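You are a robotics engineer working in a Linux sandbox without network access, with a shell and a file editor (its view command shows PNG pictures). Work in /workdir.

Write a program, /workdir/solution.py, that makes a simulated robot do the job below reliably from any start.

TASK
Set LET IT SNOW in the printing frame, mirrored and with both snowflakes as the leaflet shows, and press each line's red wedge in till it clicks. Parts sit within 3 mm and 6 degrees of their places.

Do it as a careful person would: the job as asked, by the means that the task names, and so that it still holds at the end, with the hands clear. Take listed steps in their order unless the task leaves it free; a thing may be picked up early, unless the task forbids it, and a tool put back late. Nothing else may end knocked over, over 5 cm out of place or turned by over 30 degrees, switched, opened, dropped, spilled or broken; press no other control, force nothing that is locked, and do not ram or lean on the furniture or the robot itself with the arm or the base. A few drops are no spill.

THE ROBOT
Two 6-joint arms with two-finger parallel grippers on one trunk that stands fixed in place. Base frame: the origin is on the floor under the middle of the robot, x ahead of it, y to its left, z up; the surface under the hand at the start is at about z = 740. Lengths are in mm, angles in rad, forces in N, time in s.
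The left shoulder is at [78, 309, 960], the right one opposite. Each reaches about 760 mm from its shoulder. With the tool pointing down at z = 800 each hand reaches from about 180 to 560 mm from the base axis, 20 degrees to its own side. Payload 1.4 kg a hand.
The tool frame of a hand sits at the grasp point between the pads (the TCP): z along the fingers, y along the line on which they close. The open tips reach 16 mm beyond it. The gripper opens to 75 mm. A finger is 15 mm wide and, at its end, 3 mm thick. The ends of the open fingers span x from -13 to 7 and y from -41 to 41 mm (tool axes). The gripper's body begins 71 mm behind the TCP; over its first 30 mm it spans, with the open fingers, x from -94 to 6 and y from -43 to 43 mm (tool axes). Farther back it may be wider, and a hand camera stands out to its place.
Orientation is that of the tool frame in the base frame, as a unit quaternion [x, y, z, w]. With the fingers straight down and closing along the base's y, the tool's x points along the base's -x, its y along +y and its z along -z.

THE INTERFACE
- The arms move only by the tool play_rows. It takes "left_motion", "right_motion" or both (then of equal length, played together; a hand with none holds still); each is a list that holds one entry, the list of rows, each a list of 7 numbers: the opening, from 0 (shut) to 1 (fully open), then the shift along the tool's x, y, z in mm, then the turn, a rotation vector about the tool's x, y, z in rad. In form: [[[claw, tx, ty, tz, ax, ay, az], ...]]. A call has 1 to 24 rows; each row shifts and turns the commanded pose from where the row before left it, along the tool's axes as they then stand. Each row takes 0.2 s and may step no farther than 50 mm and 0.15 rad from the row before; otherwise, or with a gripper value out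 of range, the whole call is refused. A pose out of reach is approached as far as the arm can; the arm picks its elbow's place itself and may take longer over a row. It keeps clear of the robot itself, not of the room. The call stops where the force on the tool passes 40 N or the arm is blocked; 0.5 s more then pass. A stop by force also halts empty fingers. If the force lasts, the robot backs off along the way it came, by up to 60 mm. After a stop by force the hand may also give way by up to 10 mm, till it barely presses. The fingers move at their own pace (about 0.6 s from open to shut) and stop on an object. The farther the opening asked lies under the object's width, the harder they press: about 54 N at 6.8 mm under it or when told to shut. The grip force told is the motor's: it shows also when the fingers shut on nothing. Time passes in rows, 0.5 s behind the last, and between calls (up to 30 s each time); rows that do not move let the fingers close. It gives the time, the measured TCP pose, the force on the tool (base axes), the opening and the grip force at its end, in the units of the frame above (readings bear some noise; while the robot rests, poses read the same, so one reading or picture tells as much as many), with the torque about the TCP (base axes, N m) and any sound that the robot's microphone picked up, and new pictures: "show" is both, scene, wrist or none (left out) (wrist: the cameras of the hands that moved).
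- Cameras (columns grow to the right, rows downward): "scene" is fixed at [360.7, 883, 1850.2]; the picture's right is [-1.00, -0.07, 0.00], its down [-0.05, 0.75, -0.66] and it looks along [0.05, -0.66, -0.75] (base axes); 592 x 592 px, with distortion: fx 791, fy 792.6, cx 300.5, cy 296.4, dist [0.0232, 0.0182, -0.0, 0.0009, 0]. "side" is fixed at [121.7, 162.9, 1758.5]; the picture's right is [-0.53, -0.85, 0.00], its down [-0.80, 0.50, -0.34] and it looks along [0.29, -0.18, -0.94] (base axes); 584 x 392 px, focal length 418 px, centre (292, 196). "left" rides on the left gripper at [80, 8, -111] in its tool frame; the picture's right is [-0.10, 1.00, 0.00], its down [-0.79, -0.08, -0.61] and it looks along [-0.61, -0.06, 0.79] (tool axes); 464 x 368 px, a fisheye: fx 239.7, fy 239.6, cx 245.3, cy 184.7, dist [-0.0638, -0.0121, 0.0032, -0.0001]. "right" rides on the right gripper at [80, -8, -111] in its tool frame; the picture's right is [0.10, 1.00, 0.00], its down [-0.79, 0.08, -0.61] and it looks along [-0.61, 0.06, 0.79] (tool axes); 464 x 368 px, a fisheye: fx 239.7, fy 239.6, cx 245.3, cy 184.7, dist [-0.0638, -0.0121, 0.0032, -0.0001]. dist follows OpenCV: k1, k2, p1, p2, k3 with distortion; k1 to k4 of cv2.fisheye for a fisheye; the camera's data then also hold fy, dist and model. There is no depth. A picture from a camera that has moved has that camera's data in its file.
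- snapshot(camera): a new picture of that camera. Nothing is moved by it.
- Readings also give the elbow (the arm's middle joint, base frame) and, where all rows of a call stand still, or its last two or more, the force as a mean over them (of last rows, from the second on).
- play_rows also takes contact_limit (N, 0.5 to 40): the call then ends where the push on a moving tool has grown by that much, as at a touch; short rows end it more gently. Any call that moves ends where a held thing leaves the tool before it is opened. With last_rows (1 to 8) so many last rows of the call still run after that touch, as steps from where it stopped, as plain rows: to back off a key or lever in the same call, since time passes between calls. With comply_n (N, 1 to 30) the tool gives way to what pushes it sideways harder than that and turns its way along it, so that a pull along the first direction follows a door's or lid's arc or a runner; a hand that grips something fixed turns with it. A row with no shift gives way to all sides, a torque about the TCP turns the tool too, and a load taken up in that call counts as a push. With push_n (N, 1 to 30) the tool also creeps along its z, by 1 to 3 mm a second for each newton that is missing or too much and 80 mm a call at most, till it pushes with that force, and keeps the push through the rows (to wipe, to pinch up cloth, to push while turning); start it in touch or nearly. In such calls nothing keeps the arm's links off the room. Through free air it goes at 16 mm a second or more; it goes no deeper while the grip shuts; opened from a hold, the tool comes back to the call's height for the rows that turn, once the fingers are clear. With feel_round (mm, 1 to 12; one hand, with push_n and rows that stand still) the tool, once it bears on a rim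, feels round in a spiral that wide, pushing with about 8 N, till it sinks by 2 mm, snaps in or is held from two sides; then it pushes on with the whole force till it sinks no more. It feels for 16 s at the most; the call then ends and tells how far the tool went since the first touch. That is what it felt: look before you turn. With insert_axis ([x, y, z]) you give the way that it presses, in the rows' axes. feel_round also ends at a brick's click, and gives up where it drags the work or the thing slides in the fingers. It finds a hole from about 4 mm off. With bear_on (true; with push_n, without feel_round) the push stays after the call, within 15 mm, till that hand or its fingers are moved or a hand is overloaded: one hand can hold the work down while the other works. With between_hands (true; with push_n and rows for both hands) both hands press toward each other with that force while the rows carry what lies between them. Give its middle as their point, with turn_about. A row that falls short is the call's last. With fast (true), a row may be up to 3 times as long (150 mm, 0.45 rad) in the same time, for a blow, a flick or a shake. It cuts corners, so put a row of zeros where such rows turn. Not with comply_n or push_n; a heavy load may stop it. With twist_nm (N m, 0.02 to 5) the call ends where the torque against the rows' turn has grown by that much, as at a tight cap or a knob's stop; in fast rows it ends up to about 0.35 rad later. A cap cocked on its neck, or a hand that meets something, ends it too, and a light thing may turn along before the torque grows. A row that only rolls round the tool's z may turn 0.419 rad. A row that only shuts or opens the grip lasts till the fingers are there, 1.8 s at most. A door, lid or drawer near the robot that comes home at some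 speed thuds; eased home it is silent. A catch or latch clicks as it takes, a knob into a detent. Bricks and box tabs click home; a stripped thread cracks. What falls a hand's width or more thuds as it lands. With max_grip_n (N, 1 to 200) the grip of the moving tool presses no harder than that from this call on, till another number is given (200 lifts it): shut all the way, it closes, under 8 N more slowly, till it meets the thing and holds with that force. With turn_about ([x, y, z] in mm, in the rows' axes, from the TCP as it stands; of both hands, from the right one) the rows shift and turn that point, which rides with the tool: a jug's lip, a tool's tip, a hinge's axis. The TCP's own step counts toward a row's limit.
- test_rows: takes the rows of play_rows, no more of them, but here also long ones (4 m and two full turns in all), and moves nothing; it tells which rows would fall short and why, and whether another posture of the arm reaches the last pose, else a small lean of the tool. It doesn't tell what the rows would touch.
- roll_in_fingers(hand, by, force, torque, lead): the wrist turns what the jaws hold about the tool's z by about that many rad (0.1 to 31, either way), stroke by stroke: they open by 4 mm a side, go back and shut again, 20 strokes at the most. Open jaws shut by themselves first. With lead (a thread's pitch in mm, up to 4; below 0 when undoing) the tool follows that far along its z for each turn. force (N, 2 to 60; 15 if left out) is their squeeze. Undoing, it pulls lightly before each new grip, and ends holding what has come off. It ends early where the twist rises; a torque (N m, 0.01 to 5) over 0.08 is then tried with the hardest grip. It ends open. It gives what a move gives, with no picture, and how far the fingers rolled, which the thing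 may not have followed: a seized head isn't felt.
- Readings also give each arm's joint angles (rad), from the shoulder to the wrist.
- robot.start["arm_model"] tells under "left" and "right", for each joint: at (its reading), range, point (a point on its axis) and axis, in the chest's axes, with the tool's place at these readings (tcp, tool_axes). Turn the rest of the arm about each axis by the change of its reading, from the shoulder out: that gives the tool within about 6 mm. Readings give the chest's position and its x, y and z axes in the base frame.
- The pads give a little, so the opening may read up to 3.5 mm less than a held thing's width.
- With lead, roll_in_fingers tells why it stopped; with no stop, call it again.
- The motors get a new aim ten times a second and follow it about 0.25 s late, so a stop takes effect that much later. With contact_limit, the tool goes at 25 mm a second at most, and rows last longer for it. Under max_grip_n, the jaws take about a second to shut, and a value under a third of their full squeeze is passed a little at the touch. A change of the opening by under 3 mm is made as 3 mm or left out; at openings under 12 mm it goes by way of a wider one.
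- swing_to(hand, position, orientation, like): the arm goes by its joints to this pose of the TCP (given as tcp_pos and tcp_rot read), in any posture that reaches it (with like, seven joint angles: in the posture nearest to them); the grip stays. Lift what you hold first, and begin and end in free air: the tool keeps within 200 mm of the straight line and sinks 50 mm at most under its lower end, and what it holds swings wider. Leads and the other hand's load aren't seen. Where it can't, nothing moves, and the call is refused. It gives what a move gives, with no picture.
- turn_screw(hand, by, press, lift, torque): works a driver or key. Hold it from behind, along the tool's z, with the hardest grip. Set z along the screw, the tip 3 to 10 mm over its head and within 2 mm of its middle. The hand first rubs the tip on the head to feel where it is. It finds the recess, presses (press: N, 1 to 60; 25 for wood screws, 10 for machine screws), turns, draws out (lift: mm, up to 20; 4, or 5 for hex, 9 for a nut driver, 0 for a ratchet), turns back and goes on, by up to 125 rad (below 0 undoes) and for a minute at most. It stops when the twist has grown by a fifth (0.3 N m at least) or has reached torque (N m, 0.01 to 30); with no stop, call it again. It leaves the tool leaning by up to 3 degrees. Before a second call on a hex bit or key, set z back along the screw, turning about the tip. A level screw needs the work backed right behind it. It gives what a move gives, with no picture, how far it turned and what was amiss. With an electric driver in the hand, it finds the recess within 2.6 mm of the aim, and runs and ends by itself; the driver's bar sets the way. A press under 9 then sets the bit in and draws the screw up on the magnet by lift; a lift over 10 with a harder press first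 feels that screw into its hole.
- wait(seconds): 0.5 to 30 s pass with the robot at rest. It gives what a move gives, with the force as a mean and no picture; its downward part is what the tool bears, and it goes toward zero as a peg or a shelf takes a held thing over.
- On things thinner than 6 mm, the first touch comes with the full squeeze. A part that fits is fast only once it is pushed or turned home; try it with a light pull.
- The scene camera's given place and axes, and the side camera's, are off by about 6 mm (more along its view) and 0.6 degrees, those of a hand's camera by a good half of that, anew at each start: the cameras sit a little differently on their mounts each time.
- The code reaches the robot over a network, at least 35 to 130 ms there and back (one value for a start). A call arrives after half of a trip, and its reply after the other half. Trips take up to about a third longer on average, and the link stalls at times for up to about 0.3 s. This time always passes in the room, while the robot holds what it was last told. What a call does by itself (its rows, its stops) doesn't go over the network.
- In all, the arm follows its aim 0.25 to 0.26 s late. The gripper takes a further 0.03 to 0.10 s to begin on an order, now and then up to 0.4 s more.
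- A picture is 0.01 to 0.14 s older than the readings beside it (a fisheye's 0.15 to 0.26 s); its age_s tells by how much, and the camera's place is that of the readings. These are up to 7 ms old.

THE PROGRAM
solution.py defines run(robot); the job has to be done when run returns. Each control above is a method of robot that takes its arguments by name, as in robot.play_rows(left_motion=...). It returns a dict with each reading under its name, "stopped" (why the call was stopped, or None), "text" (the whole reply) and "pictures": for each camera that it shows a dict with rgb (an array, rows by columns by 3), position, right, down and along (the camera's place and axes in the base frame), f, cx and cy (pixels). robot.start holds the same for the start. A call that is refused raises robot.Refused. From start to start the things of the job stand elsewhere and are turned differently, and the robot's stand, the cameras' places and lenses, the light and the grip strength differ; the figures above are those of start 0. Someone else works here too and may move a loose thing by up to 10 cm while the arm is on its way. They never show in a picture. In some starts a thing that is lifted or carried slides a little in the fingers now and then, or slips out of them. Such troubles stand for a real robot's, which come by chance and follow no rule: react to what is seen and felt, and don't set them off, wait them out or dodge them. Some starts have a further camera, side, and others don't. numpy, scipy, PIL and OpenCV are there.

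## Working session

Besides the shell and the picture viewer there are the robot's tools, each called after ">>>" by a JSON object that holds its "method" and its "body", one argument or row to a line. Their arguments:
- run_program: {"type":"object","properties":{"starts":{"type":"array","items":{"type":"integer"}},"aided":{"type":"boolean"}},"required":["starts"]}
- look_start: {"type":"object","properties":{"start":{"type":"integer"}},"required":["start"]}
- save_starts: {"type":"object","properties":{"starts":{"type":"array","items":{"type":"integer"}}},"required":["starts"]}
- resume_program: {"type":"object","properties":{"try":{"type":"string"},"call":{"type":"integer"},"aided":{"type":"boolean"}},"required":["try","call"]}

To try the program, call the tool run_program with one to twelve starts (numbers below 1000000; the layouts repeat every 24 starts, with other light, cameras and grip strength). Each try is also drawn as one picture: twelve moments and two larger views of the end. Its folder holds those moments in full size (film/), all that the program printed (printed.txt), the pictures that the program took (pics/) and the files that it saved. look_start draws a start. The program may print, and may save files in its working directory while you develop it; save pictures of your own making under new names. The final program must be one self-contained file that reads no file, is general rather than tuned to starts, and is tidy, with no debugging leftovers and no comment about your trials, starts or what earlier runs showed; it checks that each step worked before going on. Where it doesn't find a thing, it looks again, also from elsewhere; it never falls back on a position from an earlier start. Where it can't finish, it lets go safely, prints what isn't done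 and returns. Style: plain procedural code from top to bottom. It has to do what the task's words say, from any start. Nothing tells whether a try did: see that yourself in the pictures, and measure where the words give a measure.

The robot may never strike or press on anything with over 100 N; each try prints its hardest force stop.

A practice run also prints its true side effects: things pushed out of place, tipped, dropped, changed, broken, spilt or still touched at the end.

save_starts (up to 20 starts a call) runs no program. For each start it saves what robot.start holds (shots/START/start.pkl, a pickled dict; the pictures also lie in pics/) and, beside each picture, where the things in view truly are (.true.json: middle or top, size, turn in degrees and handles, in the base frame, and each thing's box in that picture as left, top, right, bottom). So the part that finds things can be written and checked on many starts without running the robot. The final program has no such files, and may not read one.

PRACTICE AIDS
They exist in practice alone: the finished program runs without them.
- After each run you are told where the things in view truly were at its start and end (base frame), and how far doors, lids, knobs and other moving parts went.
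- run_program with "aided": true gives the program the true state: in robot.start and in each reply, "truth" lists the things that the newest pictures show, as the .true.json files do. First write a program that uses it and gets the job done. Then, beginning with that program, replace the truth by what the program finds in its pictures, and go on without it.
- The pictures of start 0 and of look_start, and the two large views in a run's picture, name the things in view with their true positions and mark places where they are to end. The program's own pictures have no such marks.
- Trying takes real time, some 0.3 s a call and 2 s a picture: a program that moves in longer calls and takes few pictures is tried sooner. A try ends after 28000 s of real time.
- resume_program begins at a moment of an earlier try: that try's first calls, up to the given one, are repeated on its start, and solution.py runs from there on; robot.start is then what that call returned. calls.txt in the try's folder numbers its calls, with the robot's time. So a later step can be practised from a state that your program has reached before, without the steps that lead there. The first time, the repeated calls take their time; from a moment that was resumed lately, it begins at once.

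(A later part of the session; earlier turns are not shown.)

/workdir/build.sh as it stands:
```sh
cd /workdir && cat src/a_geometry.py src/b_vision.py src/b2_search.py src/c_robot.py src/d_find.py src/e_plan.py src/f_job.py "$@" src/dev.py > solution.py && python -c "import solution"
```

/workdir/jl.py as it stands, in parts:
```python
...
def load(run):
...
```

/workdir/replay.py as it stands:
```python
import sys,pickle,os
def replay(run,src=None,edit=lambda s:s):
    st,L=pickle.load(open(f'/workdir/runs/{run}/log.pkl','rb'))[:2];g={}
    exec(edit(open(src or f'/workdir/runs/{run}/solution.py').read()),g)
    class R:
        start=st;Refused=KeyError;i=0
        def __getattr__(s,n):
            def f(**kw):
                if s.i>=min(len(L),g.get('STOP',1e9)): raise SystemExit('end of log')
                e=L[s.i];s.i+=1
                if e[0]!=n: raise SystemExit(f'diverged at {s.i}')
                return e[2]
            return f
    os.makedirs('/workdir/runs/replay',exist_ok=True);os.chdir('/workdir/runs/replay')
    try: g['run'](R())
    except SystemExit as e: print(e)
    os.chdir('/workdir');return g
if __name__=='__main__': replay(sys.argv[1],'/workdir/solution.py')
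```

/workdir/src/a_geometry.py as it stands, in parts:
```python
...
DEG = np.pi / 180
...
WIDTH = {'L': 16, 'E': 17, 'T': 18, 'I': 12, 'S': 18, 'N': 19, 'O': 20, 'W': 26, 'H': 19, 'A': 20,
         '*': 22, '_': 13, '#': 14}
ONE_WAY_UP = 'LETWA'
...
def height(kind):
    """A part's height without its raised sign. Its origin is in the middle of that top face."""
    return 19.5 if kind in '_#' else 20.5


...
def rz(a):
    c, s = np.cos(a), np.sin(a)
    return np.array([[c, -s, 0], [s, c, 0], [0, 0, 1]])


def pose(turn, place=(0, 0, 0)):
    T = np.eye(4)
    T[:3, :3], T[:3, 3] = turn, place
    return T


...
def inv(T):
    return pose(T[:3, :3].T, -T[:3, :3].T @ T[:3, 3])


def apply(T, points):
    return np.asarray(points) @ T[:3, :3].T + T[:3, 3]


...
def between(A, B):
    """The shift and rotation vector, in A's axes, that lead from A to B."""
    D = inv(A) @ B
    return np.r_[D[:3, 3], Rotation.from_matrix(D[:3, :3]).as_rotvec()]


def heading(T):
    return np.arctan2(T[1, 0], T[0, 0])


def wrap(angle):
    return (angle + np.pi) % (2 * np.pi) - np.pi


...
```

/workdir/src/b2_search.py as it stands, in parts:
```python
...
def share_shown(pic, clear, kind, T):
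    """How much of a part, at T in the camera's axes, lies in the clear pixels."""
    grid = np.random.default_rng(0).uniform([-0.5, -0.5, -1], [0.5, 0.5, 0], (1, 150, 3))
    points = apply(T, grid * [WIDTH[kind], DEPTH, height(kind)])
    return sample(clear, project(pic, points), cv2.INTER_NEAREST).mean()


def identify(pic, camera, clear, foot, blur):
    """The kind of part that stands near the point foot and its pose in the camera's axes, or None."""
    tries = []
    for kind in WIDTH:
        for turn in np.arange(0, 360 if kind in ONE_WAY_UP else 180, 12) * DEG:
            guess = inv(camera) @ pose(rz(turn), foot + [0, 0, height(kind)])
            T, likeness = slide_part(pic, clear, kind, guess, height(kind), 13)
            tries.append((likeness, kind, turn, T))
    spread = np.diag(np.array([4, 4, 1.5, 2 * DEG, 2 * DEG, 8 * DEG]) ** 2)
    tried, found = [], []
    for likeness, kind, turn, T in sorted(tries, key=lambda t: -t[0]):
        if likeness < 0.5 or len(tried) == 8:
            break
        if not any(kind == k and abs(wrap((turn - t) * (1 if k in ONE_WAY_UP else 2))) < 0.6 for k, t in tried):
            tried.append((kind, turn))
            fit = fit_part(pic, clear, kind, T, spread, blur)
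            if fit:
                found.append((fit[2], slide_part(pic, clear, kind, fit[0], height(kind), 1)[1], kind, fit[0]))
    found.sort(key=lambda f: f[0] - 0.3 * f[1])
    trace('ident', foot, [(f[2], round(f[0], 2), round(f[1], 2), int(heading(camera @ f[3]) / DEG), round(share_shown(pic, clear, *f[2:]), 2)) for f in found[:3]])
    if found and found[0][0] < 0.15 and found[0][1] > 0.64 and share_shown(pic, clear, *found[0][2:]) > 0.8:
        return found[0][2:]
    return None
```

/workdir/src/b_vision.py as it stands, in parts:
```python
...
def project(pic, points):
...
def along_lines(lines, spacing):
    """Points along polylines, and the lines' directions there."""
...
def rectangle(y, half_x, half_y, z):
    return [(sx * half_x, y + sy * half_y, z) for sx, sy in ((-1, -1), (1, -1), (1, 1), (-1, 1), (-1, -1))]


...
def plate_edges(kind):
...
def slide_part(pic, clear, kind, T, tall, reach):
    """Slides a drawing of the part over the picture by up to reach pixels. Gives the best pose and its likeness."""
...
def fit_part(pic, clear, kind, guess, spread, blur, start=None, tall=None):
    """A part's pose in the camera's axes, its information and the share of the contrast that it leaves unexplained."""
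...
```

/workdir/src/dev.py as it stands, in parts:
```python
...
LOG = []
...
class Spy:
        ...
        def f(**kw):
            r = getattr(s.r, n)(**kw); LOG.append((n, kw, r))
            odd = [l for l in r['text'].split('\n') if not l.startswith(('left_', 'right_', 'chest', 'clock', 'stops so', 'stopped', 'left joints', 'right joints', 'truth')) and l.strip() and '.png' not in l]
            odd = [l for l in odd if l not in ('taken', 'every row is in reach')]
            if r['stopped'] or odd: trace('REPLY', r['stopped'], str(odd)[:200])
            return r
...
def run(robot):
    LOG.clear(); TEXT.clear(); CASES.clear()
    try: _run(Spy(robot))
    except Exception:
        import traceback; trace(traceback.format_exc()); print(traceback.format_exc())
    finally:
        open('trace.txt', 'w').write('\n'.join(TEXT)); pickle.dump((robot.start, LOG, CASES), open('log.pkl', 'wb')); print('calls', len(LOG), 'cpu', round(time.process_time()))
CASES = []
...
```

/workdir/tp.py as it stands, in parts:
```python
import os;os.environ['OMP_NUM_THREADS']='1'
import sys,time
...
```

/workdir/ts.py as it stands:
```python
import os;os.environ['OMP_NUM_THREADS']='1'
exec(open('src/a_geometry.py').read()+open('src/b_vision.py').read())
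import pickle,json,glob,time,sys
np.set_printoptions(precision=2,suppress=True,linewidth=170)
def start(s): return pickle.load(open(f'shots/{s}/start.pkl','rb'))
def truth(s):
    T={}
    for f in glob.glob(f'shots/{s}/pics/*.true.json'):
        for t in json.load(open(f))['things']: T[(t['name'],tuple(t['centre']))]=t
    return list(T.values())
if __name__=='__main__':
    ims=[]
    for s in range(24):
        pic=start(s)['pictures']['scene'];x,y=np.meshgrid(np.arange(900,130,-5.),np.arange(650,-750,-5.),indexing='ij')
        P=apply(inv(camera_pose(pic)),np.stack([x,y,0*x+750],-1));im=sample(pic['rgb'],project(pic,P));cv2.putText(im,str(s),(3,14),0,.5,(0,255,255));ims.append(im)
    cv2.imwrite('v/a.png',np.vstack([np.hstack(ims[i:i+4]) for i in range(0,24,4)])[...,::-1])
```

```bash
cd /workdir; grep -E "=====|---|insert|RETRY|STOP|REPLY|SLID|width" runs/013_start2/trace.txt | cut -c1-150 | head -120
```

```text
[54] ===== pick L L6 right 0.3
[66] width 23.0 [ 1.42 -0.   -0.65 -0.   -0.36  0.  ]
[67] --- deliver 0.0 1 [303.54  33.6  774.66]
[71] insert L over -9 entry -6.0 tilt 0 [ 0.81  0.56  1.74  0.71  0.01 -1.45]
[83] ===== pick E E18 left 0.3
[95] width 23.0 [-0.77  0.    0.27 -0.   -0.02  0.  ]
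[96] --- deliver 0.0 -1 [315.29  23.96 773.73]
[99] insert E over -1.2 entry -6.2 tilt 0 [-0.74  0.7   1.5   0.94 -0.14  0.12]
[111] ===== pick T T5 right 0.3
[120] width 23.0 [ 0.66 -0.   -0.43 -0.   -0.13  0.  ]
[121] --- deliver 0.0 1 [329.08  12.21 774.43]
[125] insert T over -2.7 entry -6.0 tilt 0 [ 0.73  0.56  1.72  0.71  0.03 -1.37]
[137] ===== pick _ _14 left 0.4
[147] width 23.0 [ 1.1   0.    0.76  0.   -0.26  0.  ]
[148] --- deliver 0.0 -1 [341.91   2.68 772.23]
[152] insert _ over -0.9 entry -6.4 tilt 0 [-0.74  0.83  1.25  1.05 -0.14  0.11]
[165] ===== pick I I17 left 0.2
[174] width 23.0 [-0.62 -0.    1.46 -0.   -0.17  0.  ]
[175] --- deliver 0.0 -1 [352.51  -5.21 772.55]
[178] insert I over -1.4 entry -5.9 tilt 0 [-0.74  0.87  1.17  1.08 -0.13  0.11]
[190] ===== pick T T10 right 0.3
[199] width 23.0 [ 0.47 -0.    1.04  0.    0.01  0.  ]
[200] --- deliver 0.0 1 [363.25 -13.18 772.96]
[204] insert T over -2.5 entry -6.9 tilt 0 [ 0.63  0.61  1.65  0.75  0.04 -1.26]
[217] ===== pick # #8 right 0.0
[230] ===== pick # #26 right 0.0
[243] ===== pick # #33 right 0.0
[256] ===== pick # #40 right 0.0
[266] width 23.0 [ 0.98  0.   -0.86  0.    0.02  0.  ]
[267] --- deliver 0.0 1 [375.51 -24.2  773.86]
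[271] insert # over -1.0 entry -1.5 tilt 0 [ 0.6   0.61  1.64  0.76  0.05 -1.24]
[276] SLID [ 1.24 -0.17  0.05 -0.45  7.84  0.36]
[276] RETRY
[278] --- deliver 0.2 1 [373.79 -22.51 773.7 ]
[281] insert # over 0.4 entry -1.7 tilt 8 [ 0.66  0.56  1.71  0.69 -0.09 -1.3 ]
[292] REPLY None ['heard: snap']
[298] ===== pick * *38 right 0.0
[307] width 23.0 [ 0.98  0.    0.01  0.   -0.08  0.  ]
[308] --- deliver 0.0 1 [317.08  78.9  774.  ]
[312] insert * over -9 entry -6.0 tilt 0 [ 0.86  0.71  1.49  0.81  0.01 -1.5 ]
[324] ===== pick S S39 right 0.0
[333] width 23.0 [-0.31  0.   -0.02  0.    0.02  0.  ]
[334] --- deliver 0.0 1 [333.98  66.77 774.02]
[337] insert S over -1.7 entry -6.4 tilt 0 [ 0.81  0.71  1.47  0.83  0.02 -1.44]
[349] ===== pick N N13 left 0.3
[359] width 23.0 [ 0.9   0.   -0.02  0.   -0.37  0.  ]
[360] --- deliver 0.0 -1 [347.92  56.23 774.02]
[364] insert N over -1.5 entry -6.1 tilt 0 [-0.64  0.71  1.46  0.99 -0.13  0.  ]
[376] ===== pick O O3 right 0.3
[385] width 23.2 [-0.21  0.   -0.23  0.    0.14  0.  ]
[386] --- deliver 0.0 1 [364.42  44.25 774.23]
[390] insert O over -3.2 entry -5.6 tilt 0 [ 0.73  0.74  1.43  0.84  0.03 -1.37]
[403] ===== pick W W16 left 3.3
[414] width 23.0 [-0.3   0.   -0.01  0.   -0.16  0.  ]
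[415] --- deliver 3.0 0 [483.71 291.11 772.01]
[424] ===== pick W W16 left 0.0
[433] width 23.0 [ 0.77 -0.   -0.05 -0.   -0.01  0.  ]
[434] --- deliver 0.0 -1 [383.8   30.93 774.05]
[437] insert W over -6.8 entry -6.2 tilt 0 [-0.64  0.9   1.12  1.13 -0.14  0.  ]
[449] ===== pick * *15 left 0.3
[462] ===== pick * *41 left 0.3
[471] width 23.0 [0.97 0.   0.63 0.   0.01 0.  ]
[472] --- deliver 0.2 -1 [399.97  19.38 774.25]
[476] insert * over -2.2 entry -6.4 tilt 10 [-0.64  0.79  1.29  0.89 -0.13  0.02]
[488] ===== pick # #12 left 0.4
[497] width 23.0 [ 0.05  0.    0.14  0.   -0.08  0.  ]
[498] --- deliver 0.2 -1 [417.41   6.67 773.75]
[502] insert # over -1.9 entry -1.1 tilt 10 [-0.63  0.86  1.17  0.95 -0.13  0.02]
[512] REPLY None ['heard: snap']
[515] REPLY stopped in row 5 (left hand): the arm was blocked; the commanded pose is now the measured one []
[515] STOP stopped in row 5 (left hand): the arm was blocked; the commanded pose is now the measured one
[517] --- deliver 0.2 -1 [417.52   6.73 773.75]
[530] REPLY stopped in row 10 (left hand): the held thing left the tool; the commanded pose is now the measured one ['heard: thud']
[530] STOP stopped in row 10 (left hand): the held thing left the tool; the commanded pose is now the measured one
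[541] ===== pick # None None inf
[595] ===== pick # None None inf
```

View /workdir/runs/013_start2/film.png

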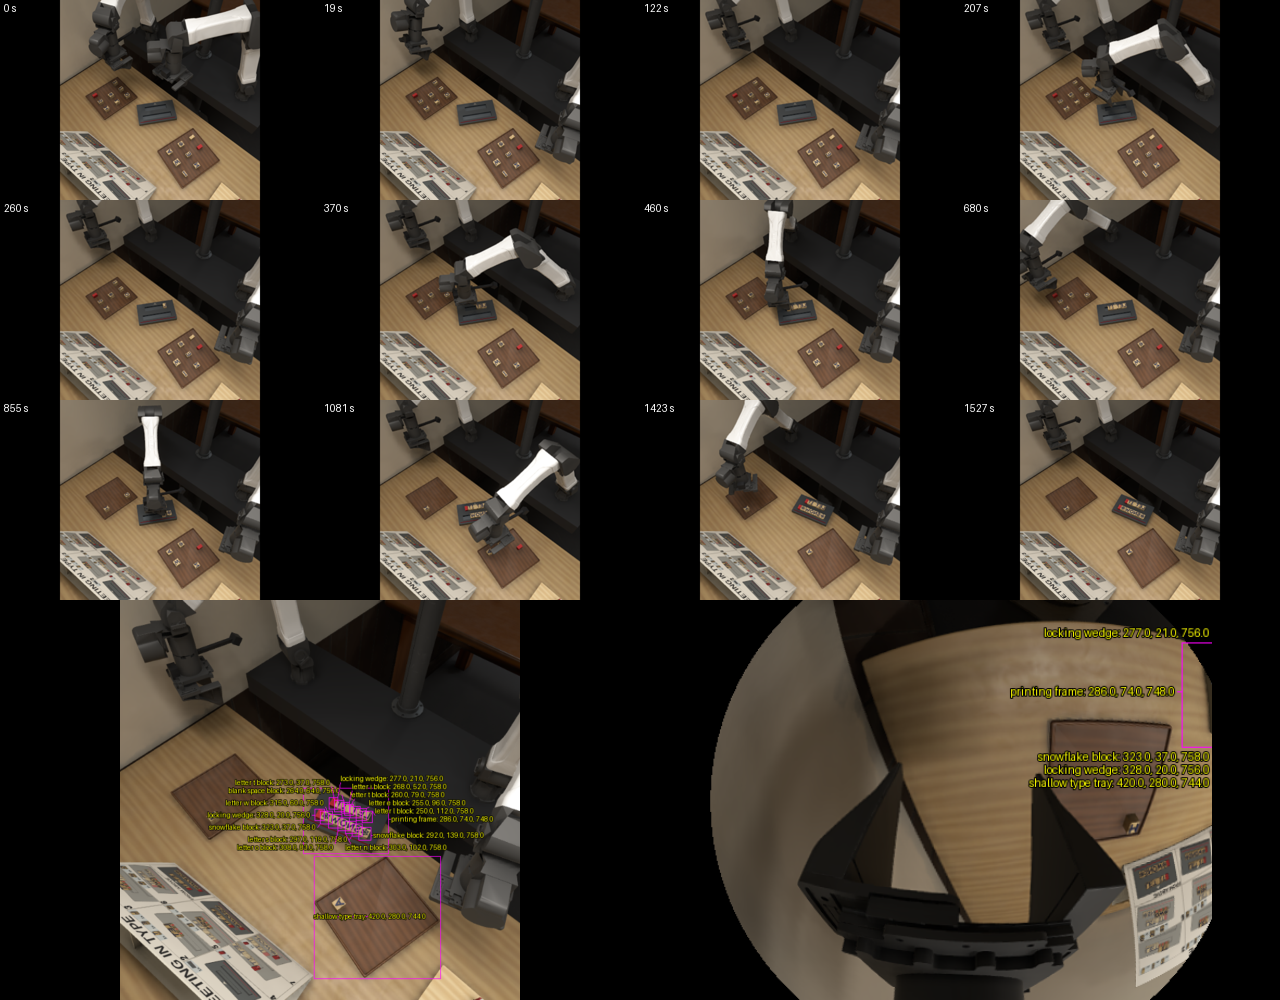

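```bash
cd /workdir && awk -F'[][]' '($2>=217 && $2<=230)||($2>=267 && $2<=298)||($2>=449&&$2<=452)||($2>=502 && $2<=516)' runs/013_start2/trace.txt | grep -v "ident.*\[\]$" | cut -c1-150; ls -l --time-style=full-iso runs/013_start2/pics/*.png | awk '{print $7,$9}' | sed 's/\.[0-9]* .*\// /' | awk 'NR%12==1' | tr '\n' ' '; ls runs/013_start2/pics/*.png | wc -l
```

```text
[217] plate frame ((0.88), (0.6), ([ 0.38, -0.17,  0.51, -0.03, -0.13, -0.04]))
[217] part T10 0.79 (0.05, (3.0), ([-0.76,  0.31,  0.53,  0.49, -0.57, -0.22]))
[217] ===== pick # #8 right 0.0
[221] plate tray 1 ((0.75), (15.8), ([-6.68,  1.24, -0.28,  0.27,  0.31,  0.09]))
[221] part #8 0.73 (0.02, (149.0), ([ 5.6 ,  0.71, -2.25,  1.6 , -1.  ,  0.01]))
[224] find tray 1 [(0.85)] ((22.3), ([ 3.57, -1.04, -4.31,  0.31,  0.23,  0.36]))
[224] plate tray 1 ((0.85), (15.6), ([ 3.52, -0.73, -4.27,  0.08,  0.16,  0.35]))
[224] part O3 0.82 (0.03, (14.4), ([-2.67,  0.57,  3.04,  0.5 , -0.12,  0.17]))
[224] part *4 0.81 (0.03, (20.7), ([-2.9 ,  1.15,  4.35, -0.33, -0.37, -0.36]))
[224] part H7 0.84 (0.02, (9.7), ([-2.1 ,  0.38,  1.91, -0.46, -0.63, -0.22]))
[224] part S9 0.81 (0.03, (11.9), ([-1.82,  0.93,  2.47, -1.05, -0.96, -0.72]))
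[224] ident [ 500.45 -284.83  744.  ] [('#', 0.02, 0.82, 84, (1.0)), ('#', 0.02, 0.81, 84, (1.0)), ('#', 0.02, 0.81, 85, (1.0))]
[224] part #20 0.8 (0.01, (1.0), ([ 0.11, -0.46,  1.24, -1.7 ,  0.82,  0.1 ]))
[227] find tray 1 [(0.87)] ((37.6), ([-6.44,  0.69,  0.86,  0.25, -0.3 ,  0.3 ]))
[227] plate tray 1 ((0.87), (21.9), ([-6.19,  0.7 ,  0.77,  0.16,  0.01,  0.14]))
[227] part *4 0.84 (0.03, (180.7), ([ 2.96, -0.55,  2.76,  0.62,  0.66, -0.25]))
[227] part S9 0.78 (0.03, (164.7), ([ 4.59,  0.42,  0.33, -0.02, -0.38, -0.15]))
[227] part #20 0.73 (0.02, (258.6), ([ 6.44,  0.22, -0.58, -2.21, -0.76, -0.43]))
[227] ident [ 446.45 -220.83  744.  ] [('*', 0.02, 0.84, 86, (1.0)), ('W', 0.13, 0.75, -3, (1.0)), ('A', 0.15, 0.75, 86, (1.0))]
[227] part *21 0.84 (0.02, (0.4), ([ 0.  , -0.02,  2.54,  0.32,  0.28,  0.07]))
[227] ident [ 508.45 -230.83  744.  ] [('S', 0.02, 0.79, 81, (1.0)), ('E', 0.12, 0.72, -97, (1.0)), ('O', 0.14, 0.72, 81, (1.0))]
[227] part S22 0.79 (0.03, (0.2), ([ 0.51, -0.17,  0.53, -0.18, -0.76, -0.01]))
[227] ident [ 502.45 -278.83  744.  ] [('#', 0.01, 0.74, 83, (1.0)), ('#', 0.01, 0.74, 83, (1.0)), ('#', 0.01, 0.74, 83, (1.0))]
[227] part #23 0.74 (0.01, (1.8), ([ 0.33, -0.18, -0.73, -2.53, -0.92, -0.15]))
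[230] find tray 1 [(0.89)] ((6.7), ([ 1.19, -0.34, -1.88,  0.22,  0.15,  0.3 ]))
[230] plate tray 1 ((0.89), (3.3), ([ 1.14, -0.15, -1.85,  0.05,  0.09,  0.33]))
[230] part H7 0.84 (0.03, (0.7), ([ 0.19, -0.37, -0.71, -0.95, -0.04,  0.27]))
[230] part *21 0.76 (0.05, (129.0), ([-4.79,  0.32,  2.72,  0.21,  1.27,  0.18]))
[230] part S22 0.82 (0.04, (127.3), ([-4.9 ,  0.19,  1.25, -1.31, -0.88,  0.37]))
[230] part #23 0.86 (0.02, (188.2), ([-5.25,  0.03,  1.09, -1.99,  1.43,  0.7 ]))
[230] ident [ 446.45 -220.83  744.  ] [('*', 0.05, 0.77, 86, (1.0)), ('W', 0.15, 0.52, -3, (1.0)), ('*', 0.18, 0.59, 175, (1.0))]
[230] part *24 0.76 (0.05, (0.8), ([ 0.  , -0.02,  2.38,  0.85,  1.05, -0.01]))
[230] ident [ 506.45 -226.83  744.  ] [('S', 0.04, 0.84, 82, (1.0)), ('E', 0.2, 0.69, 81, (1.0)), ('E', 0.22, 0.69, -98, (1.0))]
[230] part S25 0.81 (0.04, (0.8), ([ 0.  , -0.05,  1.07, -1.3 , -1.08, -0.18]))
[230] ident [ 500.45 -282.83  744.  ] [('#', 0.02, 0.86, 84, (1.0)), ('#', 0.02, 0.86, 84, (1.0)), ('#', 0.02, 0.86, 84, (1.0))]
[230] part #26 0.86 (0.02, (1.4), ([-0.14, -0.2 ,  1.56, -2.08,  0.95,  0.1 ]))
[230] ===== pick # #26 right 0.0
[267] --- deliver 0.0 1 [375.51 -24.2  773.86]
[271] find frame [(0.86)] ((4.2), ([ 1.61, -2.03,  1.6 , -0.1 , -0.14, -0.09]))
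[271] plate frame ((0.86), (2.4), ([ 1.52, -2.01,  1.5 , -0.29, -0.2 , -0.05]))
[271] insert # over -1.0 entry -1.5 tilt 0 [ 0.6   0.61  1.64  0.76  0.05 -1.24]
[271] part #40 0.78 (0.03, (1.2), ([ 2.03, -0.04, -1.85, -0.02,  2.87, -0.15]))
[273] plate frame ((0.88), (2.0), ([ 0.98, -0.58,  0.1 , -0.09, -0.12,  0.15]))
[276] plate frame ((0.89), (5.3), ([-0.87, -0.5 ,  0.12, -0.04, -0.17, -0.34]))
[276] part #40 0.69 (0.07, (3.3), ([ 1.24, -0.17,  0.05, -0.45,  7.84,  0.36]))
[276] SLID [ 1.24 -0.17  0.05 -0.45  7.84  0.36]
[276] edge [-1.8   4.   14.66] [ 7.39 -7.84  1.17] F [-0.04 -0.28 -0.2 ]
[276] RETRY
[278] --- deliver 0.2 1 [373.79 -22.51 773.7 ]
[281] find frame [(0.88)] ((1.0), ([ 0.43, -0.39,  0.71, -0.06, -0.15,  0.1 ]))
[281] plate frame ((0.88), (0.5), ([ 0.44, -0.39,  0.67, -0.09, -0.11,  0.08]))
[281] insert # over 0.4 entry -1.7 tilt 8 [ 0.66  0.56  1.71  0.69 -0.09 -1.3 ]
[281] part #40 0.76 (0.02, (3.5), ([ 0.48,  0.18, -1.38,  0.33, -6.96, -0.62]))
[283] plate frame ((0.88), (0.3), ([ 0.27, -0.2 ,  0.31, -0.04, -0.06,  0.05]))
[285] plate frame ((0.87), (0.9), ([ 0.18, -0.19,  0.22, -0.04, -0.13, -0.03]))
[285] part #40 0.6 (0.17, (2.7), ([-0.58, -0.33,  1.01,  0.28,  3.89, -0.57]))
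[285] edge [-2.85  4.6  16.01] [ 7.95  0.07 -0.24] F [-0.56 -0.42 -1.  ]
[286] edge [-2.12  3.64  9.32] [ 7.67  0.06 -0.03] F [ 0.16 -0.38  3.2 ]
[288] plate frame ((0.89), (0.3), ([-0.14, -0.1 ,  0.3 , -0.  ,  0.04,  0.08]))
[288] edge [-0.48  0.06  2.66] [-0.39 -0.7  -0.02] F [0.13 1.84 3.7 ]
[289] edge [-0.67  0.55  1.01] [-0.12 -0.61 -0.01] F [-0.1 -0.7 10.8]
[290] edge [-0.21  0.77  0.21] [-0.07 -0.58  0.06] F [-0.3 -0.1 13.3]
[291] edge [ 0.07  0.44 -0.63] [-0.08 -0.52  0.1 ] F [-1.17 -1.11 18.3 ]
[292] REPLY None ['heard: snap']
[292] edge [-0.4   0.45 -2.8 ] [-0.05 -0.01  0.17] F [-1.5   0.01 21.8 ]
[293] edge [ 0.67 -3.41 -6.99] [-0.78 -0.2   0.08] F [-0.31 -1.1  26.  ]
[294] edge [-0.6   1.82  0.29] [ 0.33 -0.11  0.03] F [0.55 0.78 0.4 ]
[298] plate frame ((0.87), (1.6), ([ 0.87, -1.16,  1.33, -0.2 , -0.13,  0.05]))
[298] part #40 0.79 (0.02, (2.6), ([ 1.96, -0.03,  0.49, -0.08, -0.4 , -0.71]))
[298] ===== pick * *38 right 0.0
[449] plate frame ((0.86), (1.7), ([ 0.36,  1.41,  0.09,  0.2 , -0.03, -0.08]))
[449] part W16 0.79 (0.05, (4.6), ([-0.39,  0.39,  0.66,  0.18, -0.94, -0.03]))
[449] ===== pick * *15 left 0.3
[502] find frame [(0.92)] ((1.9), ([-1.08,  0.98,  1.11,  0.3 ,  0.13,  0.1 ]))
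[502] plate frame ((0.92), (1.8), ([-1.04,  0.98,  1.09,  0.31,  0.19,  0.1 ]))
[502] insert # over -1.9 entry -1.1 tilt 10 [-0.63  0.86  1.17  0.95 -0.13  0.02]
[502] part #12 0.81 (0.03, (6.3), ([ 0.12, -0.04,  0.31, -1.02,  2.03,  0.7 ]))
[504] plate frame ((0.93), (0.8), ([-0.28,  0.44, -0.13,  0.14,  0.06, -0.07]))
[507] plate frame ((0.93), (1.1), ([-0.29,  0.55, -0.02,  0.12,  0.07, -0.07]))
[507] part #12 0.67 (0.16, (1.6), ([ 0.16, -0.  ,  0.81, -0.29,  5.8 ,  0.25]))
[507] edge [-0.93  4.13 16.05] [7.78 0.06 0.13] F [-1.12  0.33 -0.5 ]
[508] edge [0.27 3.86 8.41] [ 7.79 -0.17  0.24] F [-2.26 -0.2   3.3 ]
[510] plate frame ((0.9), (0.8), ([-0.03,  0.72,  0.16,  0.2 ,  0.01, -0.05]))
[510] edge [ 0.26 -0.09  1.39] [ 0.11 -0.11  0.33] F [-2.42 -0.08  5.3 ]
[511] edge [0.54 0.76 0.29] [ 0.26 -0.19  0.27] F [-2.15  0.96  9.4 ]
[512] REPLY None ['heard: snap']
[512] edge [-0.94  1.15 -1.77] [0.32 0.05 0.25] F [-0.93  0.93 12.8 ]
[513] edge [-0.53  1.37 -2.91] [ 0.36 -0.02  0.35] F [ 0.41  0.56 19.7 ]
[514] edge [-0.05  1.11 -3.84] [ 0.43 -0.15  0.41] F [-1.43 -0.93 24.6 ]
[515] REPLY stopped in row 5 (left hand): the arm was blocked; the commanded pose is now the measured one []
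[515] STOP stopped in row 5 (left hand): the arm was blocked; the commanded pose is now the measured one
00:00:00 000_left.png 00:00:00 018_scene.png 00:00:00 062_left.png 00:00:00 110_left.png 00:00:00 152_right.png 00:00:00 196_left.png 00:00:00 238_right.png 00:00:00 285_right.png 00:00:00 332_right.png 00:00:00 372_right.png 00:00:00 413_left.png 00:00:00 456_left.png 00:00:00 499_left.png 00:00:00 537_left.png 00:00:00 586_left.png 00:00:00 610_right.png 190
```

```bash
cd /workdir && cat > ov.py <<'E'
from ts import *
# ov.py run zoom cols ids : overlays of the last plate fit and the part fits made at these call numbers
run,z,cols=sys.argv[1],float(sys.argv[2]),int(sys.argv[3]);a=sys.argv[4:];box=(20,0,464,260)
if a[0]=='near': box=(150,60,340,220);a=a[1:]
C=pickle.load(open(f'runs/{run}/log.pkl','rb'))[2];ims=[]
for n in map(int,a):
    cs=[c for c in C if c['n']==n];pic=cs[0]['pic'];im=pic['rgb'][box[1]:box[3],box[0]:box[2]].astype(float)
    im=cv2.resize((255*np.clip(im/np.percentile(im,99),0,1)**.75).astype(np.uint8),None,fx=z,fy=z,interpolation=cv2.INTER_CUBIC)
    def dots(T,P,col):
        for p in (project(pic,apply(T,P))-box[:2]+.5)*z-.5: cv2.circle(im,tuple(int(round(v)) for v in p),0,col,-1)
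    for c in [c for c in cs if c['what']=='plate'][-1:]:
        if c['fit']: dots(c['fit'][0],plate_edges(c['kind'])[0],(0,255,0))
    for c in cs:
        if c['what']!='plate':
            P=along_lines([rectangle(0,WIDTH[c['kind']]/2,12,0)],1.5)[0];dots(c['guess'],P,(255,0,255))
            if c['fit']: dots(c['fit'][0],P,(0,255,255))
    cv2.putText(im,str(n),(3,16),0,.55,(255,255,0),1);ims.append(im)
ims+=[ims[0]*0]*(-len(ims)%cols)
cv2.imwrite('v/a.png',np.vstack([np.hstack(ims[i:i+cols]) for i in range(0,len(ims),cols)])[...,::-1])
E
python ov.py 013_start2 1.8 2 221 224 227 230; grep -E "find tray|plate tray" runs/013_start2/trace.txt | head -24 | cut -c1-130
```

```text
[29] find tray 1 [(0.9), (0.7)] ((7.8), ([-7.99, -0.57, -5.41,  0.52,  0.44, -2.48]))
[29] plate tray 1 ((0.9), (7.0), ([ 0.2 , -0.14, -5.08,  0.81,  0.6 , -0.08]))
[32] find tray 1 [(0.91)] ((16.4), ([-4.12,  2.85,  1.8 ,  0.76, -0.28, -0.01]))
[32] plate tray 1 ((0.91), (9.8), ([-4.05,  3.09,  1.52,  0.46, -0.04,  0.01]))
[35] find tray 1 [(0.88)] ((54.0), ([-0.42,  2.81, -3.32, -0.91,  0.16,  0.22]))
[35] plate tray 1 ((0.88), (13.2), ([ 0.11, -0.27, -3.21, -0.6 ,  0.2 , -0.08]))
[39] find tray 2 [(0.86), (0.75)] ((0.5), ([ 0.99, -4.18, -0.94,  0.5 , -1.04,  2.44]))
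[39] plate tray 2 ((0.86), (0.4), ([ 0.03,  0.01, -0.92,  0.48, -1.04,  0.  ]))
[42] find tray 2 [(0.89)] ((5.2), ([-0.42, -1.27,  0.86, -0.03, -0.47,  0.37]))
[42] plate tray 2 ((0.89), (3.5), ([-0.38, -1.22,  0.89, -0.08, -0.37,  0.31]))
[45] find tray 2 [(0.89)] ((40.2), ([-3.17,  3.66, -0.13, -0.87, -0.3 ,  0.1 ]))
[45] plate tray 2 ((0.89), (5.2), ([-2.41,  2.97,  0.34, -0.04,  0.06, -0.29]))
[58] plate tray 1 ((0.94), (1.5), ([-2.  ,  2.22, -1.01,  0.34,  0.42, -0.  ]))
[89] plate tray 2 ((0.85), (7.4), ([-2.64,  5.44, -2.52,  0.63,  0.36,  0.19]))
[115] plate tray 1 ((0.79), (5.9), ([-3.92, -0.58, -1.93,  0.36,  0.28, -0.66]))
[142] plate tray 2 ((0.72), (7.6), ([-1.27,  0.38,  0.9 ,  0.16, -0.46, -0.07]))
[168] plate tray 2 ((0.91), (7.2), ([-0.97,  2.25, -4.32,  0.5 ,  0.04, -0.1 ]))
[194] plate tray 1 ((0.78), (24.8), ([ 0.75,  1.62, -1.46, -0.07,  1.03,  0.12]))
[221] plate tray 1 ((0.75), (15.8), ([-6.68,  1.24, -0.28,  0.27,  0.31,  0.09]))
[224] find tray 1 [(0.85)] ((22.3), ([ 3.57, -1.04, -4.31,  0.31,  0.23,  0.36]))
[224] plate tray 1 ((0.85), (15.6), ([ 3.52, -0.73, -4.27,  0.08,  0.16,  0.35]))
[227] find tray 1 [(0.87)] ((37.6), ([-6.44,  0.69,  0.86,  0.25, -0.3 ,  0.3 ]))
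[227] plate tray 1 ((0.87), (21.9), ([-6.19,  0.7 ,  0.77,  0.16,  0.01,  0.14]))
[230] find tray 1 [(0.89)] ((6.7), ([ 1.19, -0.34, -1.88,  0.22,  0.15,  0.3 ]))
```

View /workdir/v/a.png

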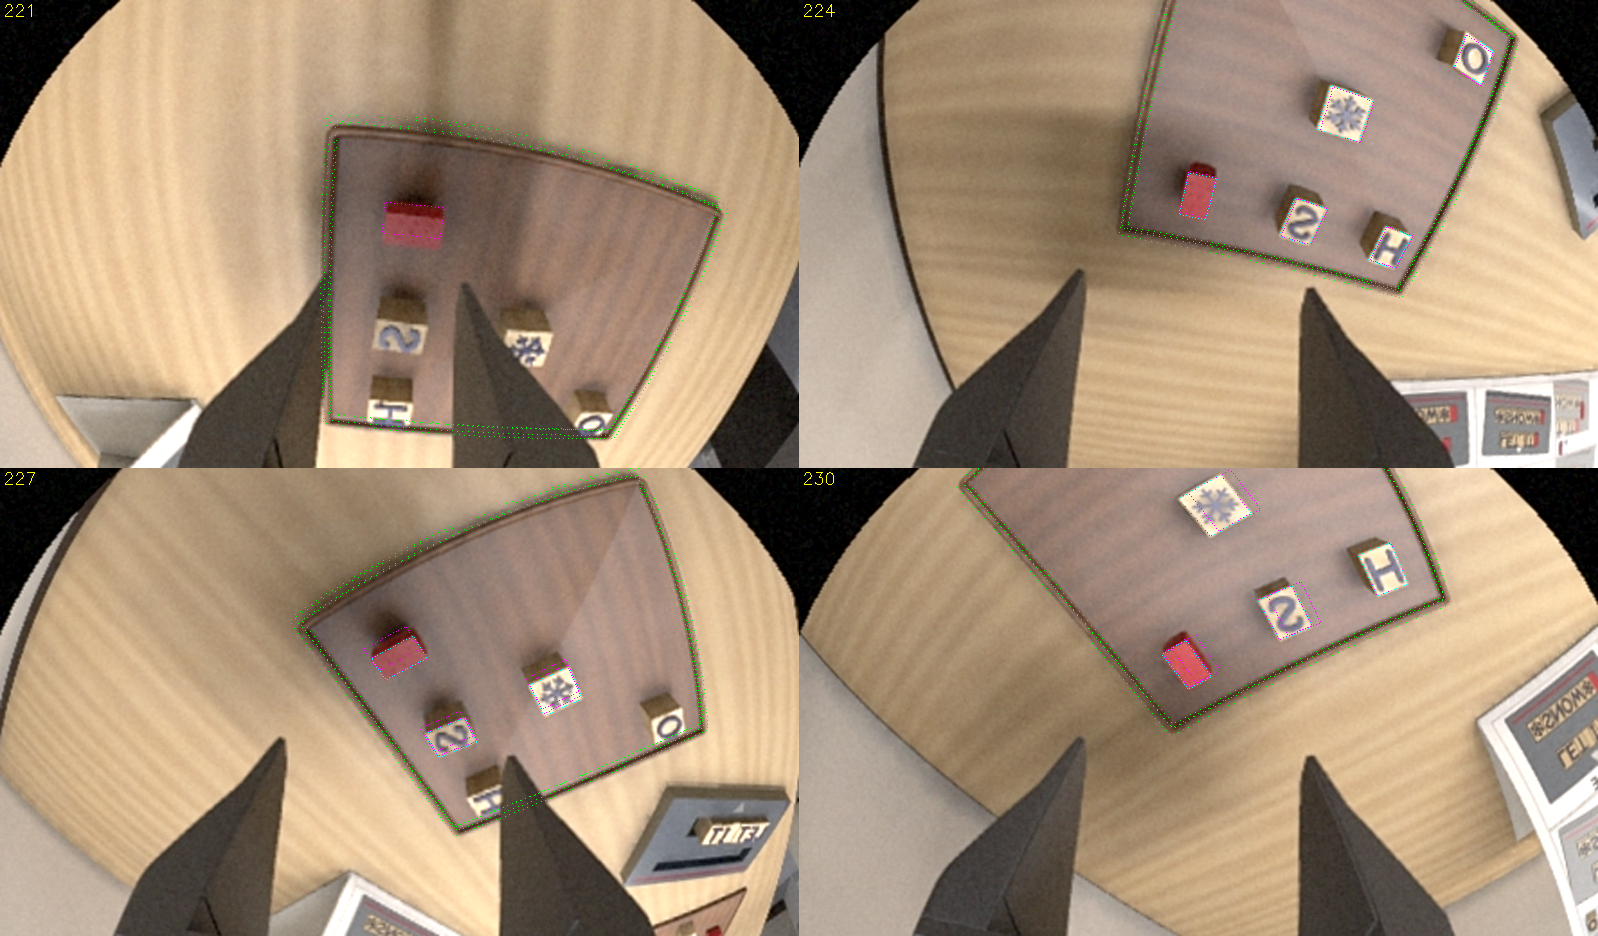

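```bash
cd /workdir && cat > prof.py <<'E'
import os;os.environ['OMP_NUM_THREADS']='1'
from replay import *
import cProfile,pstats
run=sys.argv[1];src=sys.argv[3] if sys.argv[3:] else None
p=cProfile.Profile();p.enable()
g=replay(run,src,lambda s:s.replace("pickle.dump((robot.start, LOG, CASES), open('log.pkl', 'wb'));","")+f"\nSTOP={sys.argv[2]}\n")
p.disable();st=pstats.Stats(p)
rows=sorted(((v[3],v[2],v[1],k[2]) for k,v in st.stats.items()),reverse=True)
print('; '.join(f'{r[3][:22]} {r[0]:.1f}/{r[1]:.1f}/{r[2]}' for r in rows[5:52]))
E
python prof.py 013_start2 137
```

```text
calls 137 cpu 146
end of log
take_stock 133.1/0.0/6; name_part 130.2/0.0/48; identify 128.6/0.2/48; slide_part 119.9/0.6/13149; likeness_map 107.6/3.4/13149; total 92.8/0.2/262980; <matchTemplate> 91.9/91.9/262980; <built-in method built 44.9/0.1/14251; <genexpr> 44.4/0.4/78894; fit_part 12.3/2.8/189; cut_patch 8.7/1.1/26487; rays 6.5/4.0/39765; draw_part 6.5/2.6/14594; set_part 6.1/0.0/4; fit_plate 5.4/0.0/48; fit_plate 5.4/0.3/48; solve 5.0/4.9/8378; track_part 4.9/0.0/65; find_plate 4.8/0.0/15; find_plates 4.7/0.0/23; see_part 4.6/0.0/56; track_part 4.6/0.0/65; match_edges 4.5/1.7/129; likely_plates 4.2/0.0/2; <filter2D> 4.1/4.1/1041; <method 'reduce' of 'n 3.5/3.5/266981; insert 2.9/0.0/3; see_plate 2.8/0.0/30; median 2.5/0.1/16070; _ureduce 2.5/0.1/16093; <method 'sum' of 'nump 2.4/0.1/62531; project 2.4/1.0/42685; _sum 2.4/0.0/62531; _median 2.3/0.3/16070; polyval 1.5/1.0/82450; pick 1.4/0.0/3; unhidden 1.4/0.0/283; partition 1.3/0.0/16070; <remap> 1.3/1.3/52784; detours 1.2/0.0/8; <method 'partition' of 1.2/1.2/16093; <GaussianBlur> 1.2/1.2/42567; best_pick 1.2/0.0/5; stack 1.2/1.1/125466; between 1.2/0.3/7229; clip 1.2/0.2/85606; flow 1.0/0.1/1574
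```

```bash
cd /workdir && python - <<'E'
s=open('src/b2_search.py').read()
a=s.index('def identify(')
s=s[:a]+'''def identify(pic, camera, clear, foot, blur):
    """The kind of part that stands near the point foot and its pose in the camera's axes, or None."""
    def slide(kind, turn, foot, reach):
        guess = inv(camera) @ pose(rz(turn), foot + [0, 0, height(kind)])
        T, likeness = slide_part(pic, clear, kind, guess, height(kind), reach)
        return likeness, kind, turn, T

    def best_first(tries):
        return sorted(tries, key=lambda one: -one[0])

    likeness, kind, _, T = best_first(slide(kind, turn, foot, 13) for kind in '#_*' for turn in np.arange(4) * 45 * DEG)[0]
    if likeness < 0.47:
        return None
    foot = apply(camera @ T, (0, 0, -height(kind)))
    turns = [one[2] for one in best_first(slide(kind, turn, foot, 4) for kind in '#_*H' for turn in np.arange(15) * 12 * DEG)]
    turns = turns[0], next(turn for turn in turns if abs(wrap(4 * (turn - turns[0]))) > 0.7)
    tries = best_first(slide(kind, turn + quarter * np.pi / 2, foot, 5) for turn in turns for kind in WIDTH
                       for quarter in range(4 if kind in ONE_WAY_UP else 2))
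    spread, found = np.diag(np.array([4, 4, 1.5, 2 * DEG, 2 * DEG, 8 * DEG]) ** 2), []
    for likeness, kind, _, T in tries[:5]:
        fit = likeness > max(0.52, tries[0][0] - 0.1) and fit_part(pic, clear, kind, T, spread, blur)
        if fit:
            found.append((fit[2], slide_part(pic, clear, kind, fit[0], height(kind), 1)[1], kind, fit[0]))
    found.sort(key=lambda one: one[0] - 0.3 * one[1])
    trace('ident', foot, [(f[2], round(f[0], 2), round(f[1], 2), int(heading(camera @ f[3]) / DEG), round(share_shown(pic, clear, *f[2:]), 2)) for f in found[:3]])
    if found and found[0][0] < 0.15 and found[0][1] > 0.64 and share_shown(pic, clear, *found[0][2:]) > 0.8:
        return found[0][2:]
    return None
'''
open('src/b2_search.py','w').write(s)
E
cat > ti2.py <<'E'
from ts import *
exec(open('src/b2_search.py').read())
def trace(*a): TR.append(a)
for n,a,r in pickle.load(open(f'v/ids_{sys.argv[1]}.pkl','rb')):
    TR=[];t0=time.time();f=identify(*a);dt=time.time()-t0
    old=r and (r[0][1],round(r[0][0],2),round(r[0][3],2),int(heading(a[1]@r[0][2])/DEG))
    print(f'{old or "-"}>{[(x[0],x[1],x[2],x[3]) for x in TR[0][2][:1]] if TR else "-"}{"" if f else "x"} {dt:.1f}'.replace(' ',''),end='  ')
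E
python ti2.py 012_start4 > v/p1.txt & python ti2.py 012_start12 > v/p2.txt; wait; cat v/p1.txt; echo; cat v/p2.txt
```

```text
('#',0.01,0.83,31)>[('#',0.01,0.81,30)]1.2  ('_',0.01,0.81,35)>[('_',0.01,0.82,35)]1.4  ('*',0.05,0.83,30)>[('*',0.05,0.84,30)]1.7  ('A',0.03,0.73,-145)>[('A',0.03,0.83,-145)]1.6  ('E',0.02,0.81,31)>[('E',0.02,0.82,31)]1.6  ('N',0.08,0.73,30)>[('A',0.18,0.74,-152)]x1.4  ->-x0.1  ->-x0.1  ('W',0.02,0.84,-58)>[('W',0.02,0.84,-58)]1.5  ('L',0.27,0.49,121)>[('I',0.09,0.71,123)]x1.1  ->-x0.1  ('#',0.1,0.46,140)>[('W',0.07,0.58,-39)]x1.3  ('T',0.02,0.75,-121)>-x0.1  ('O',0.02,0.77,55)>[('O',0.02,0.81,54)]1.3  ('_',0.15,0.57,148)>[('*',0.03,0.75,58)]1.2  ('S',0.02,0.67,55)>[('S',0.02,0.71,-124)]1.4  ('L',0.02,0.76,-127)>[('L',0.02,0.78,-127)]1.2  ('H',0.02,0.75,55)>[('H',0.02,0.77,55)]x1.3  ('T',0.02,0.8,-123)>[('T',0.02,0.81,-123)]1.1  ->-x0.1  ('#',0.01,0.87,57)>[('#',0.01,0.88,57)]1.1  ('L',0.04,0.49,-27)>-x0.1  ->-x0.1  ->-x0.1  ->-x0.1  ('E',0.05,0.47,-30)>-x0.1  ->-x0.1  ->-x0.1  ->-x0.1  ('I',0.2,0.46,60)>-x0.1  ->-x0.1  
('T',0.02,0.82,-100)>[('T',0.02,0.8,-100)]1.3  ('*',0.04,0.72,80)>[('*',0.04,0.73,80)]1.3  ('O',0.02,0.83,76)>[('O',0.02,0.83,76)]1.5  ('T',0.02,0.78,-101)>-x0.1  ('L',0.02,0.81,-103)>[('L',0.02,0.82,-104)]1.3  ('S',0.04,0.73,74)>[('S',0.04,0.74,74)]1.2  ('H',0.03,0.8,77)>[('H',0.03,0.82,77)]1.4  ('#',0.03,0.74,79)>[('#',0.03,0.84,79)]x1.1  ->-x0.1  ->-x0.1  ->-x0.1  ->-x0.1  ->-x0.1  ('T',0.06,0.46,-104)>-x0.1  ->-x0.1  ->-x0.1  ->-x0.1  ->-x0.1  ->-x0.1  ->-x0.1  ->-x0.1  ->-x0.1  ('#',0.01,0.78,79)>[('#',0.01,0.8,79)]1.1  ('N',0.03,0.8,76)>[('N',0.03,0.81,76)]1.2  ('_',0.02,0.76,81)>[('_',0.02,0.78,81)]1.1  ('W',0.04,0.76,-9)>[('W',0.04,0.78,-9)]1.1  ('E',0.08,0.73,77)>[('E',0.07,0.77,77)]1.0  ('*',0.04,0.75,77)>[('*',0.04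,0.77,77)]1.5  ('A',0.03,0.8,-99)>[('A',0.03,0.82,-99)]1.1  ->-x0.1  ->-x0.1  ->-x0.1  ('I',0.07,0.7,-15)>[('I',0.07,0.77,164)]1.4  ->-x0.1  ('L',0.06,0.49,12)>-x0.1  ->-x0.1  ->-x0.1  ->-x0.1  
```

```bash
cd /workdir && cat > held.py <<'E'
from ts import *
for run in sys.argv[1:]:
  C=pickle.load(open(f'runs/{run}/log.pkl','rb'))[2]
  for c in C:
    if c['what']=='held' and c['fit']:
        T,info,res=c['fit'];g=c['mount']@c['guess'];d=between(c['guess'],T);d=np.r_[g[:3,:3]@d[:3],g[:3,:3]@d[3:]]
        print(f"{c['n']}{c['kind']} r{res:.2f} across {d[0]*.79+d[2]*.61:.1f} along {-d[0]*.61+d[2]*.79:.1f} p {d[4]/DEG:.1f}",end=' | ')
    elif c['what']=='held': print(c['n'],c['kind'],'none',end=' | ')
E
python held.py 013_start2; echo; grep -E "edge|pick off" runs/013_start2/trace.txt | head -44 | cut -c1-110
```

```text
71L r0.03 across -0.2 along 1.8 p 1.2 | 75L r0.07 across -0.4 along -0.4 p 1.1 | 99E r0.05 across -0.4 along -2.4 p 0.5 | 103E r0.06 across -0.5 along -3.0 p 0.3 | 125T r0.05 across -0.4 along 1.1 p 2.3 | 129T r0.06 across -0.4 along 0.7 p 2.3 | 152_ r0.05 across 0.1 along 2.4 p -0.1 | 157_ r0.05 across -0.2 along -0.3 p -0.6 | 178I r0.07 across -0.1 along -1.5 p 0.5 | 182I r0.07 across -0.4 along -4.5 p -0.5 | 204T r0.04 across -0.1 along 0.8 p 2.2 | 209T r0.05 across -0.1 along -0.2 p 1.2 | 271# r0.03 across -0.5 along 2.7 p 2.9 | 276# r0.07 across -1.0 along 0.7 p 7.8 | 281# r0.02 across 0.6 along 1.3 p -7.0 | 285# r0.17 across -0.3 along -1.1 p 3.9 | 312* r0.05 across 0.1 along 1.1 p 0.9 | 316* r0.07 across -0.1 along -0.9 p 0.9 | 337S r0.06 across 0.4 along 3.1 p 0.3 | 341S r0.07 across 0.3 along 2.2 p 0.3 | 364N r0.05 across 0.2 along 0.8 p -0.0 | 368N r0.09 across 0.1 along -0.3 p -0.0 | 390O r0.06 across 0.5 along 1.8 p -0.5 | 395O r0.08 across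 0.2 along -0.7 p -0.1 | 418W r0.04 across -0.1 along -1.6 p -0.6 | 437W r0.04 across -0.0 along -1.4 p 0.4 | 441W r0.04 across -0.1 along -1.9 p 0.4 | 476* r0.04 across -0.0 along 1.4 p 1.2 | 480* r0.08 across -0.1 along 0.3 p 0.3 | 502# r0.03 across -0.3 along -0.1 p 2.0 | 507# r0.16 across -0.7 along -0.4 p 5.8 | 
[60] pick off [  0.41  -1.05 -21.77  -0.11  -0.06   0.16]
[65] pick off [-1.47  1.6  -0.66  0.16  0.36 -0.09]
[75] edge [-6.24  4.46 14.55] [ 7.88 -0.28 -0.39] F [-0.5 -0.5 -0.6]
[76] edge [-7.23  1.19  4.7 ] [ 7.52  0.36 -0.08] F [ 0.06 -1.94  0.7 ]
[78] edge [-9.15  0.21 -0.07] [-0.43  0.24 -0.53] F [-0.66 -0.11  3.4 ]
[79] edge [1.75 0.46 0.94] [-0.26 -0.79 -0.31] F [ 2.66 -0.41  0.4 ]
[91] pick off [  1.09   5.41 -17.42   0.94  -0.28  -0.14]
[94] pick off [ 0.77 -0.47  0.27 -0.01  0.02  0.2 ]
[103] edge [-4.54  3.14 14.57] [ 7.99 -0.09  0.29] F [ 0.81  0.77 -0.7 ]
[104] edge [-6.11  3.55  6.55] [ 7.81 -0.    0.19] F [-0.56 -0.09  0.8 ]
[106] edge [-6.63  0.1  -1.64] [0.59 0.   0.06] F [0.19 0.6  3.7 ]
[107] edge [ 1.21  1.19 -0.36] [ 0.69 -0.55  0.28] F [ 2.12 -0.32  0.  ]
[117] pick off [  3.26  -0.21 -19.05  -0.22  -0.22   0.73]
[119] pick off [-0.68  1.11 -0.43  0.11  0.13  0.03]
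[129] edge [-5.42  3.75 15.8 ] [8.16 0.04 0.38] F [-0.08 -1.92 -0.1 ]
[130] edge [-7.08  1.2   4.77] [7.35 0.26 0.19] F [-0.1  -1.56  0.5 ]
[132] edge [-8.46  0.17 -0.58] [-0.19  0.18 -0.56] F [-0.32  0.26  2.9 ]
[133] edge [2.7  0.74 1.97] [ 0.   -1.01 -0.29] F [ 2.32  1.58 -0.5 ]
[144] pick off [  1.43  -1.88 -19.97  -0.29  -0.3    0.04]
[146] pick off [ 1.14  0.26  0.77 -0.03 -0.26  0.08]
[157] edge [-6.73  4.73 16.1 ] [ 7.99  0.01 -0.14] F [-1.82  0.22  0.1 ]
[158] edge [-6.22  3.49  8.41] [ 7.89  0.08 -0.03] F [-1.47 -0.66  3.  ]
[160] edge [-5.7  -0.11  0.33] [ 0.37 -0.11  0.23] F [1.02 0.37 3.3 ]
[161] edge [3.31 1.59 0.74] [ 0.37 -0.9   0.22] F [ 4.16 -0.07 -0.6 ]
[170] pick off [  1.16  -0.31 -16.86   0.05  -0.41  -0.36]
[173] pick off [ 0.59 -0.38  1.45  0.01  0.17 -0.31]
[182] edge [-5.87  4.02 17.04] [7.98 0.28 0.07] F [-0.7  -0.11 -0.8 ]
[183] edge [-5.92  4.23  7.13] [ 7.88  0.23 -0.05] F [-3.03  0.6   0.4 ]
[185] edge [-5.01  0.01 -0.75] [0.58 0.01 0.2 ] F [-1.39  0.64  2.2 ]
[186] edge [2.14 1.53 1.17] [ 0.6  -0.36  0.09] F [ 4.94 -0.02 -0.4 ]
[196] pick off [  0.5   -1.32 -21.25  -0.21  -0.03  -0.02]
[198] pick off [-0.47  0.75  1.04 -0.08 -0.01  0.03]
[209] edge [-6.25  5.08 16.15] [ 8.04 -0.03  0.16] F [-0.09 -1.06 -0.3 ]
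[210] edge [-6.84  3.95  7.13] [ 7.82  0.31 -0.  ] F [-0.45 -2.43  2.2 ]
[212] edge [-8.8   0.09 -0.67] [-0.3   0.4  -0.47] F [-0.54  0.23  2.7 ]
[213] edge [3.91 0.46 1.45] [-0.21 -1.13 -0.39] F [ 1.89 -1.22 -0.5 ]
[262] pick off [  0.63  -2.5  -19.53  -0.37   0.08  -0.19]
[265] pick off [ 0.97  1.51 -0.86  0.38  0.02  0.15]
[276] edge [-1.8   4.   14.66] [ 7.39 -7.84  1.17] F [-0.04 -0.28 -0.2 ]
[285] edge [-2.85  4.6  16.01] [ 7.95  0.07 -0.24] F [-0.56 -0.42 -1.  ]
[286] edge [-2.12  3.64  9.32] [ 7.67  0.06 -0.03] F [ 0.16 -0.38  3.2 ]
[288] edge [-0.48  0.06  2.66] [-0.39 -0.7  -0.02] F [0.13 1.84 3.7 ]
[289] edge [-0.67  0.55  1.01] [-0.12 -0.61 -0.01] F [-0.1 -0.7 10.8]
[290] edge [-0.21  0.77  0.21] [-0.07 -0.58  0.06] F [-0.3 -0.1 13.3]
```

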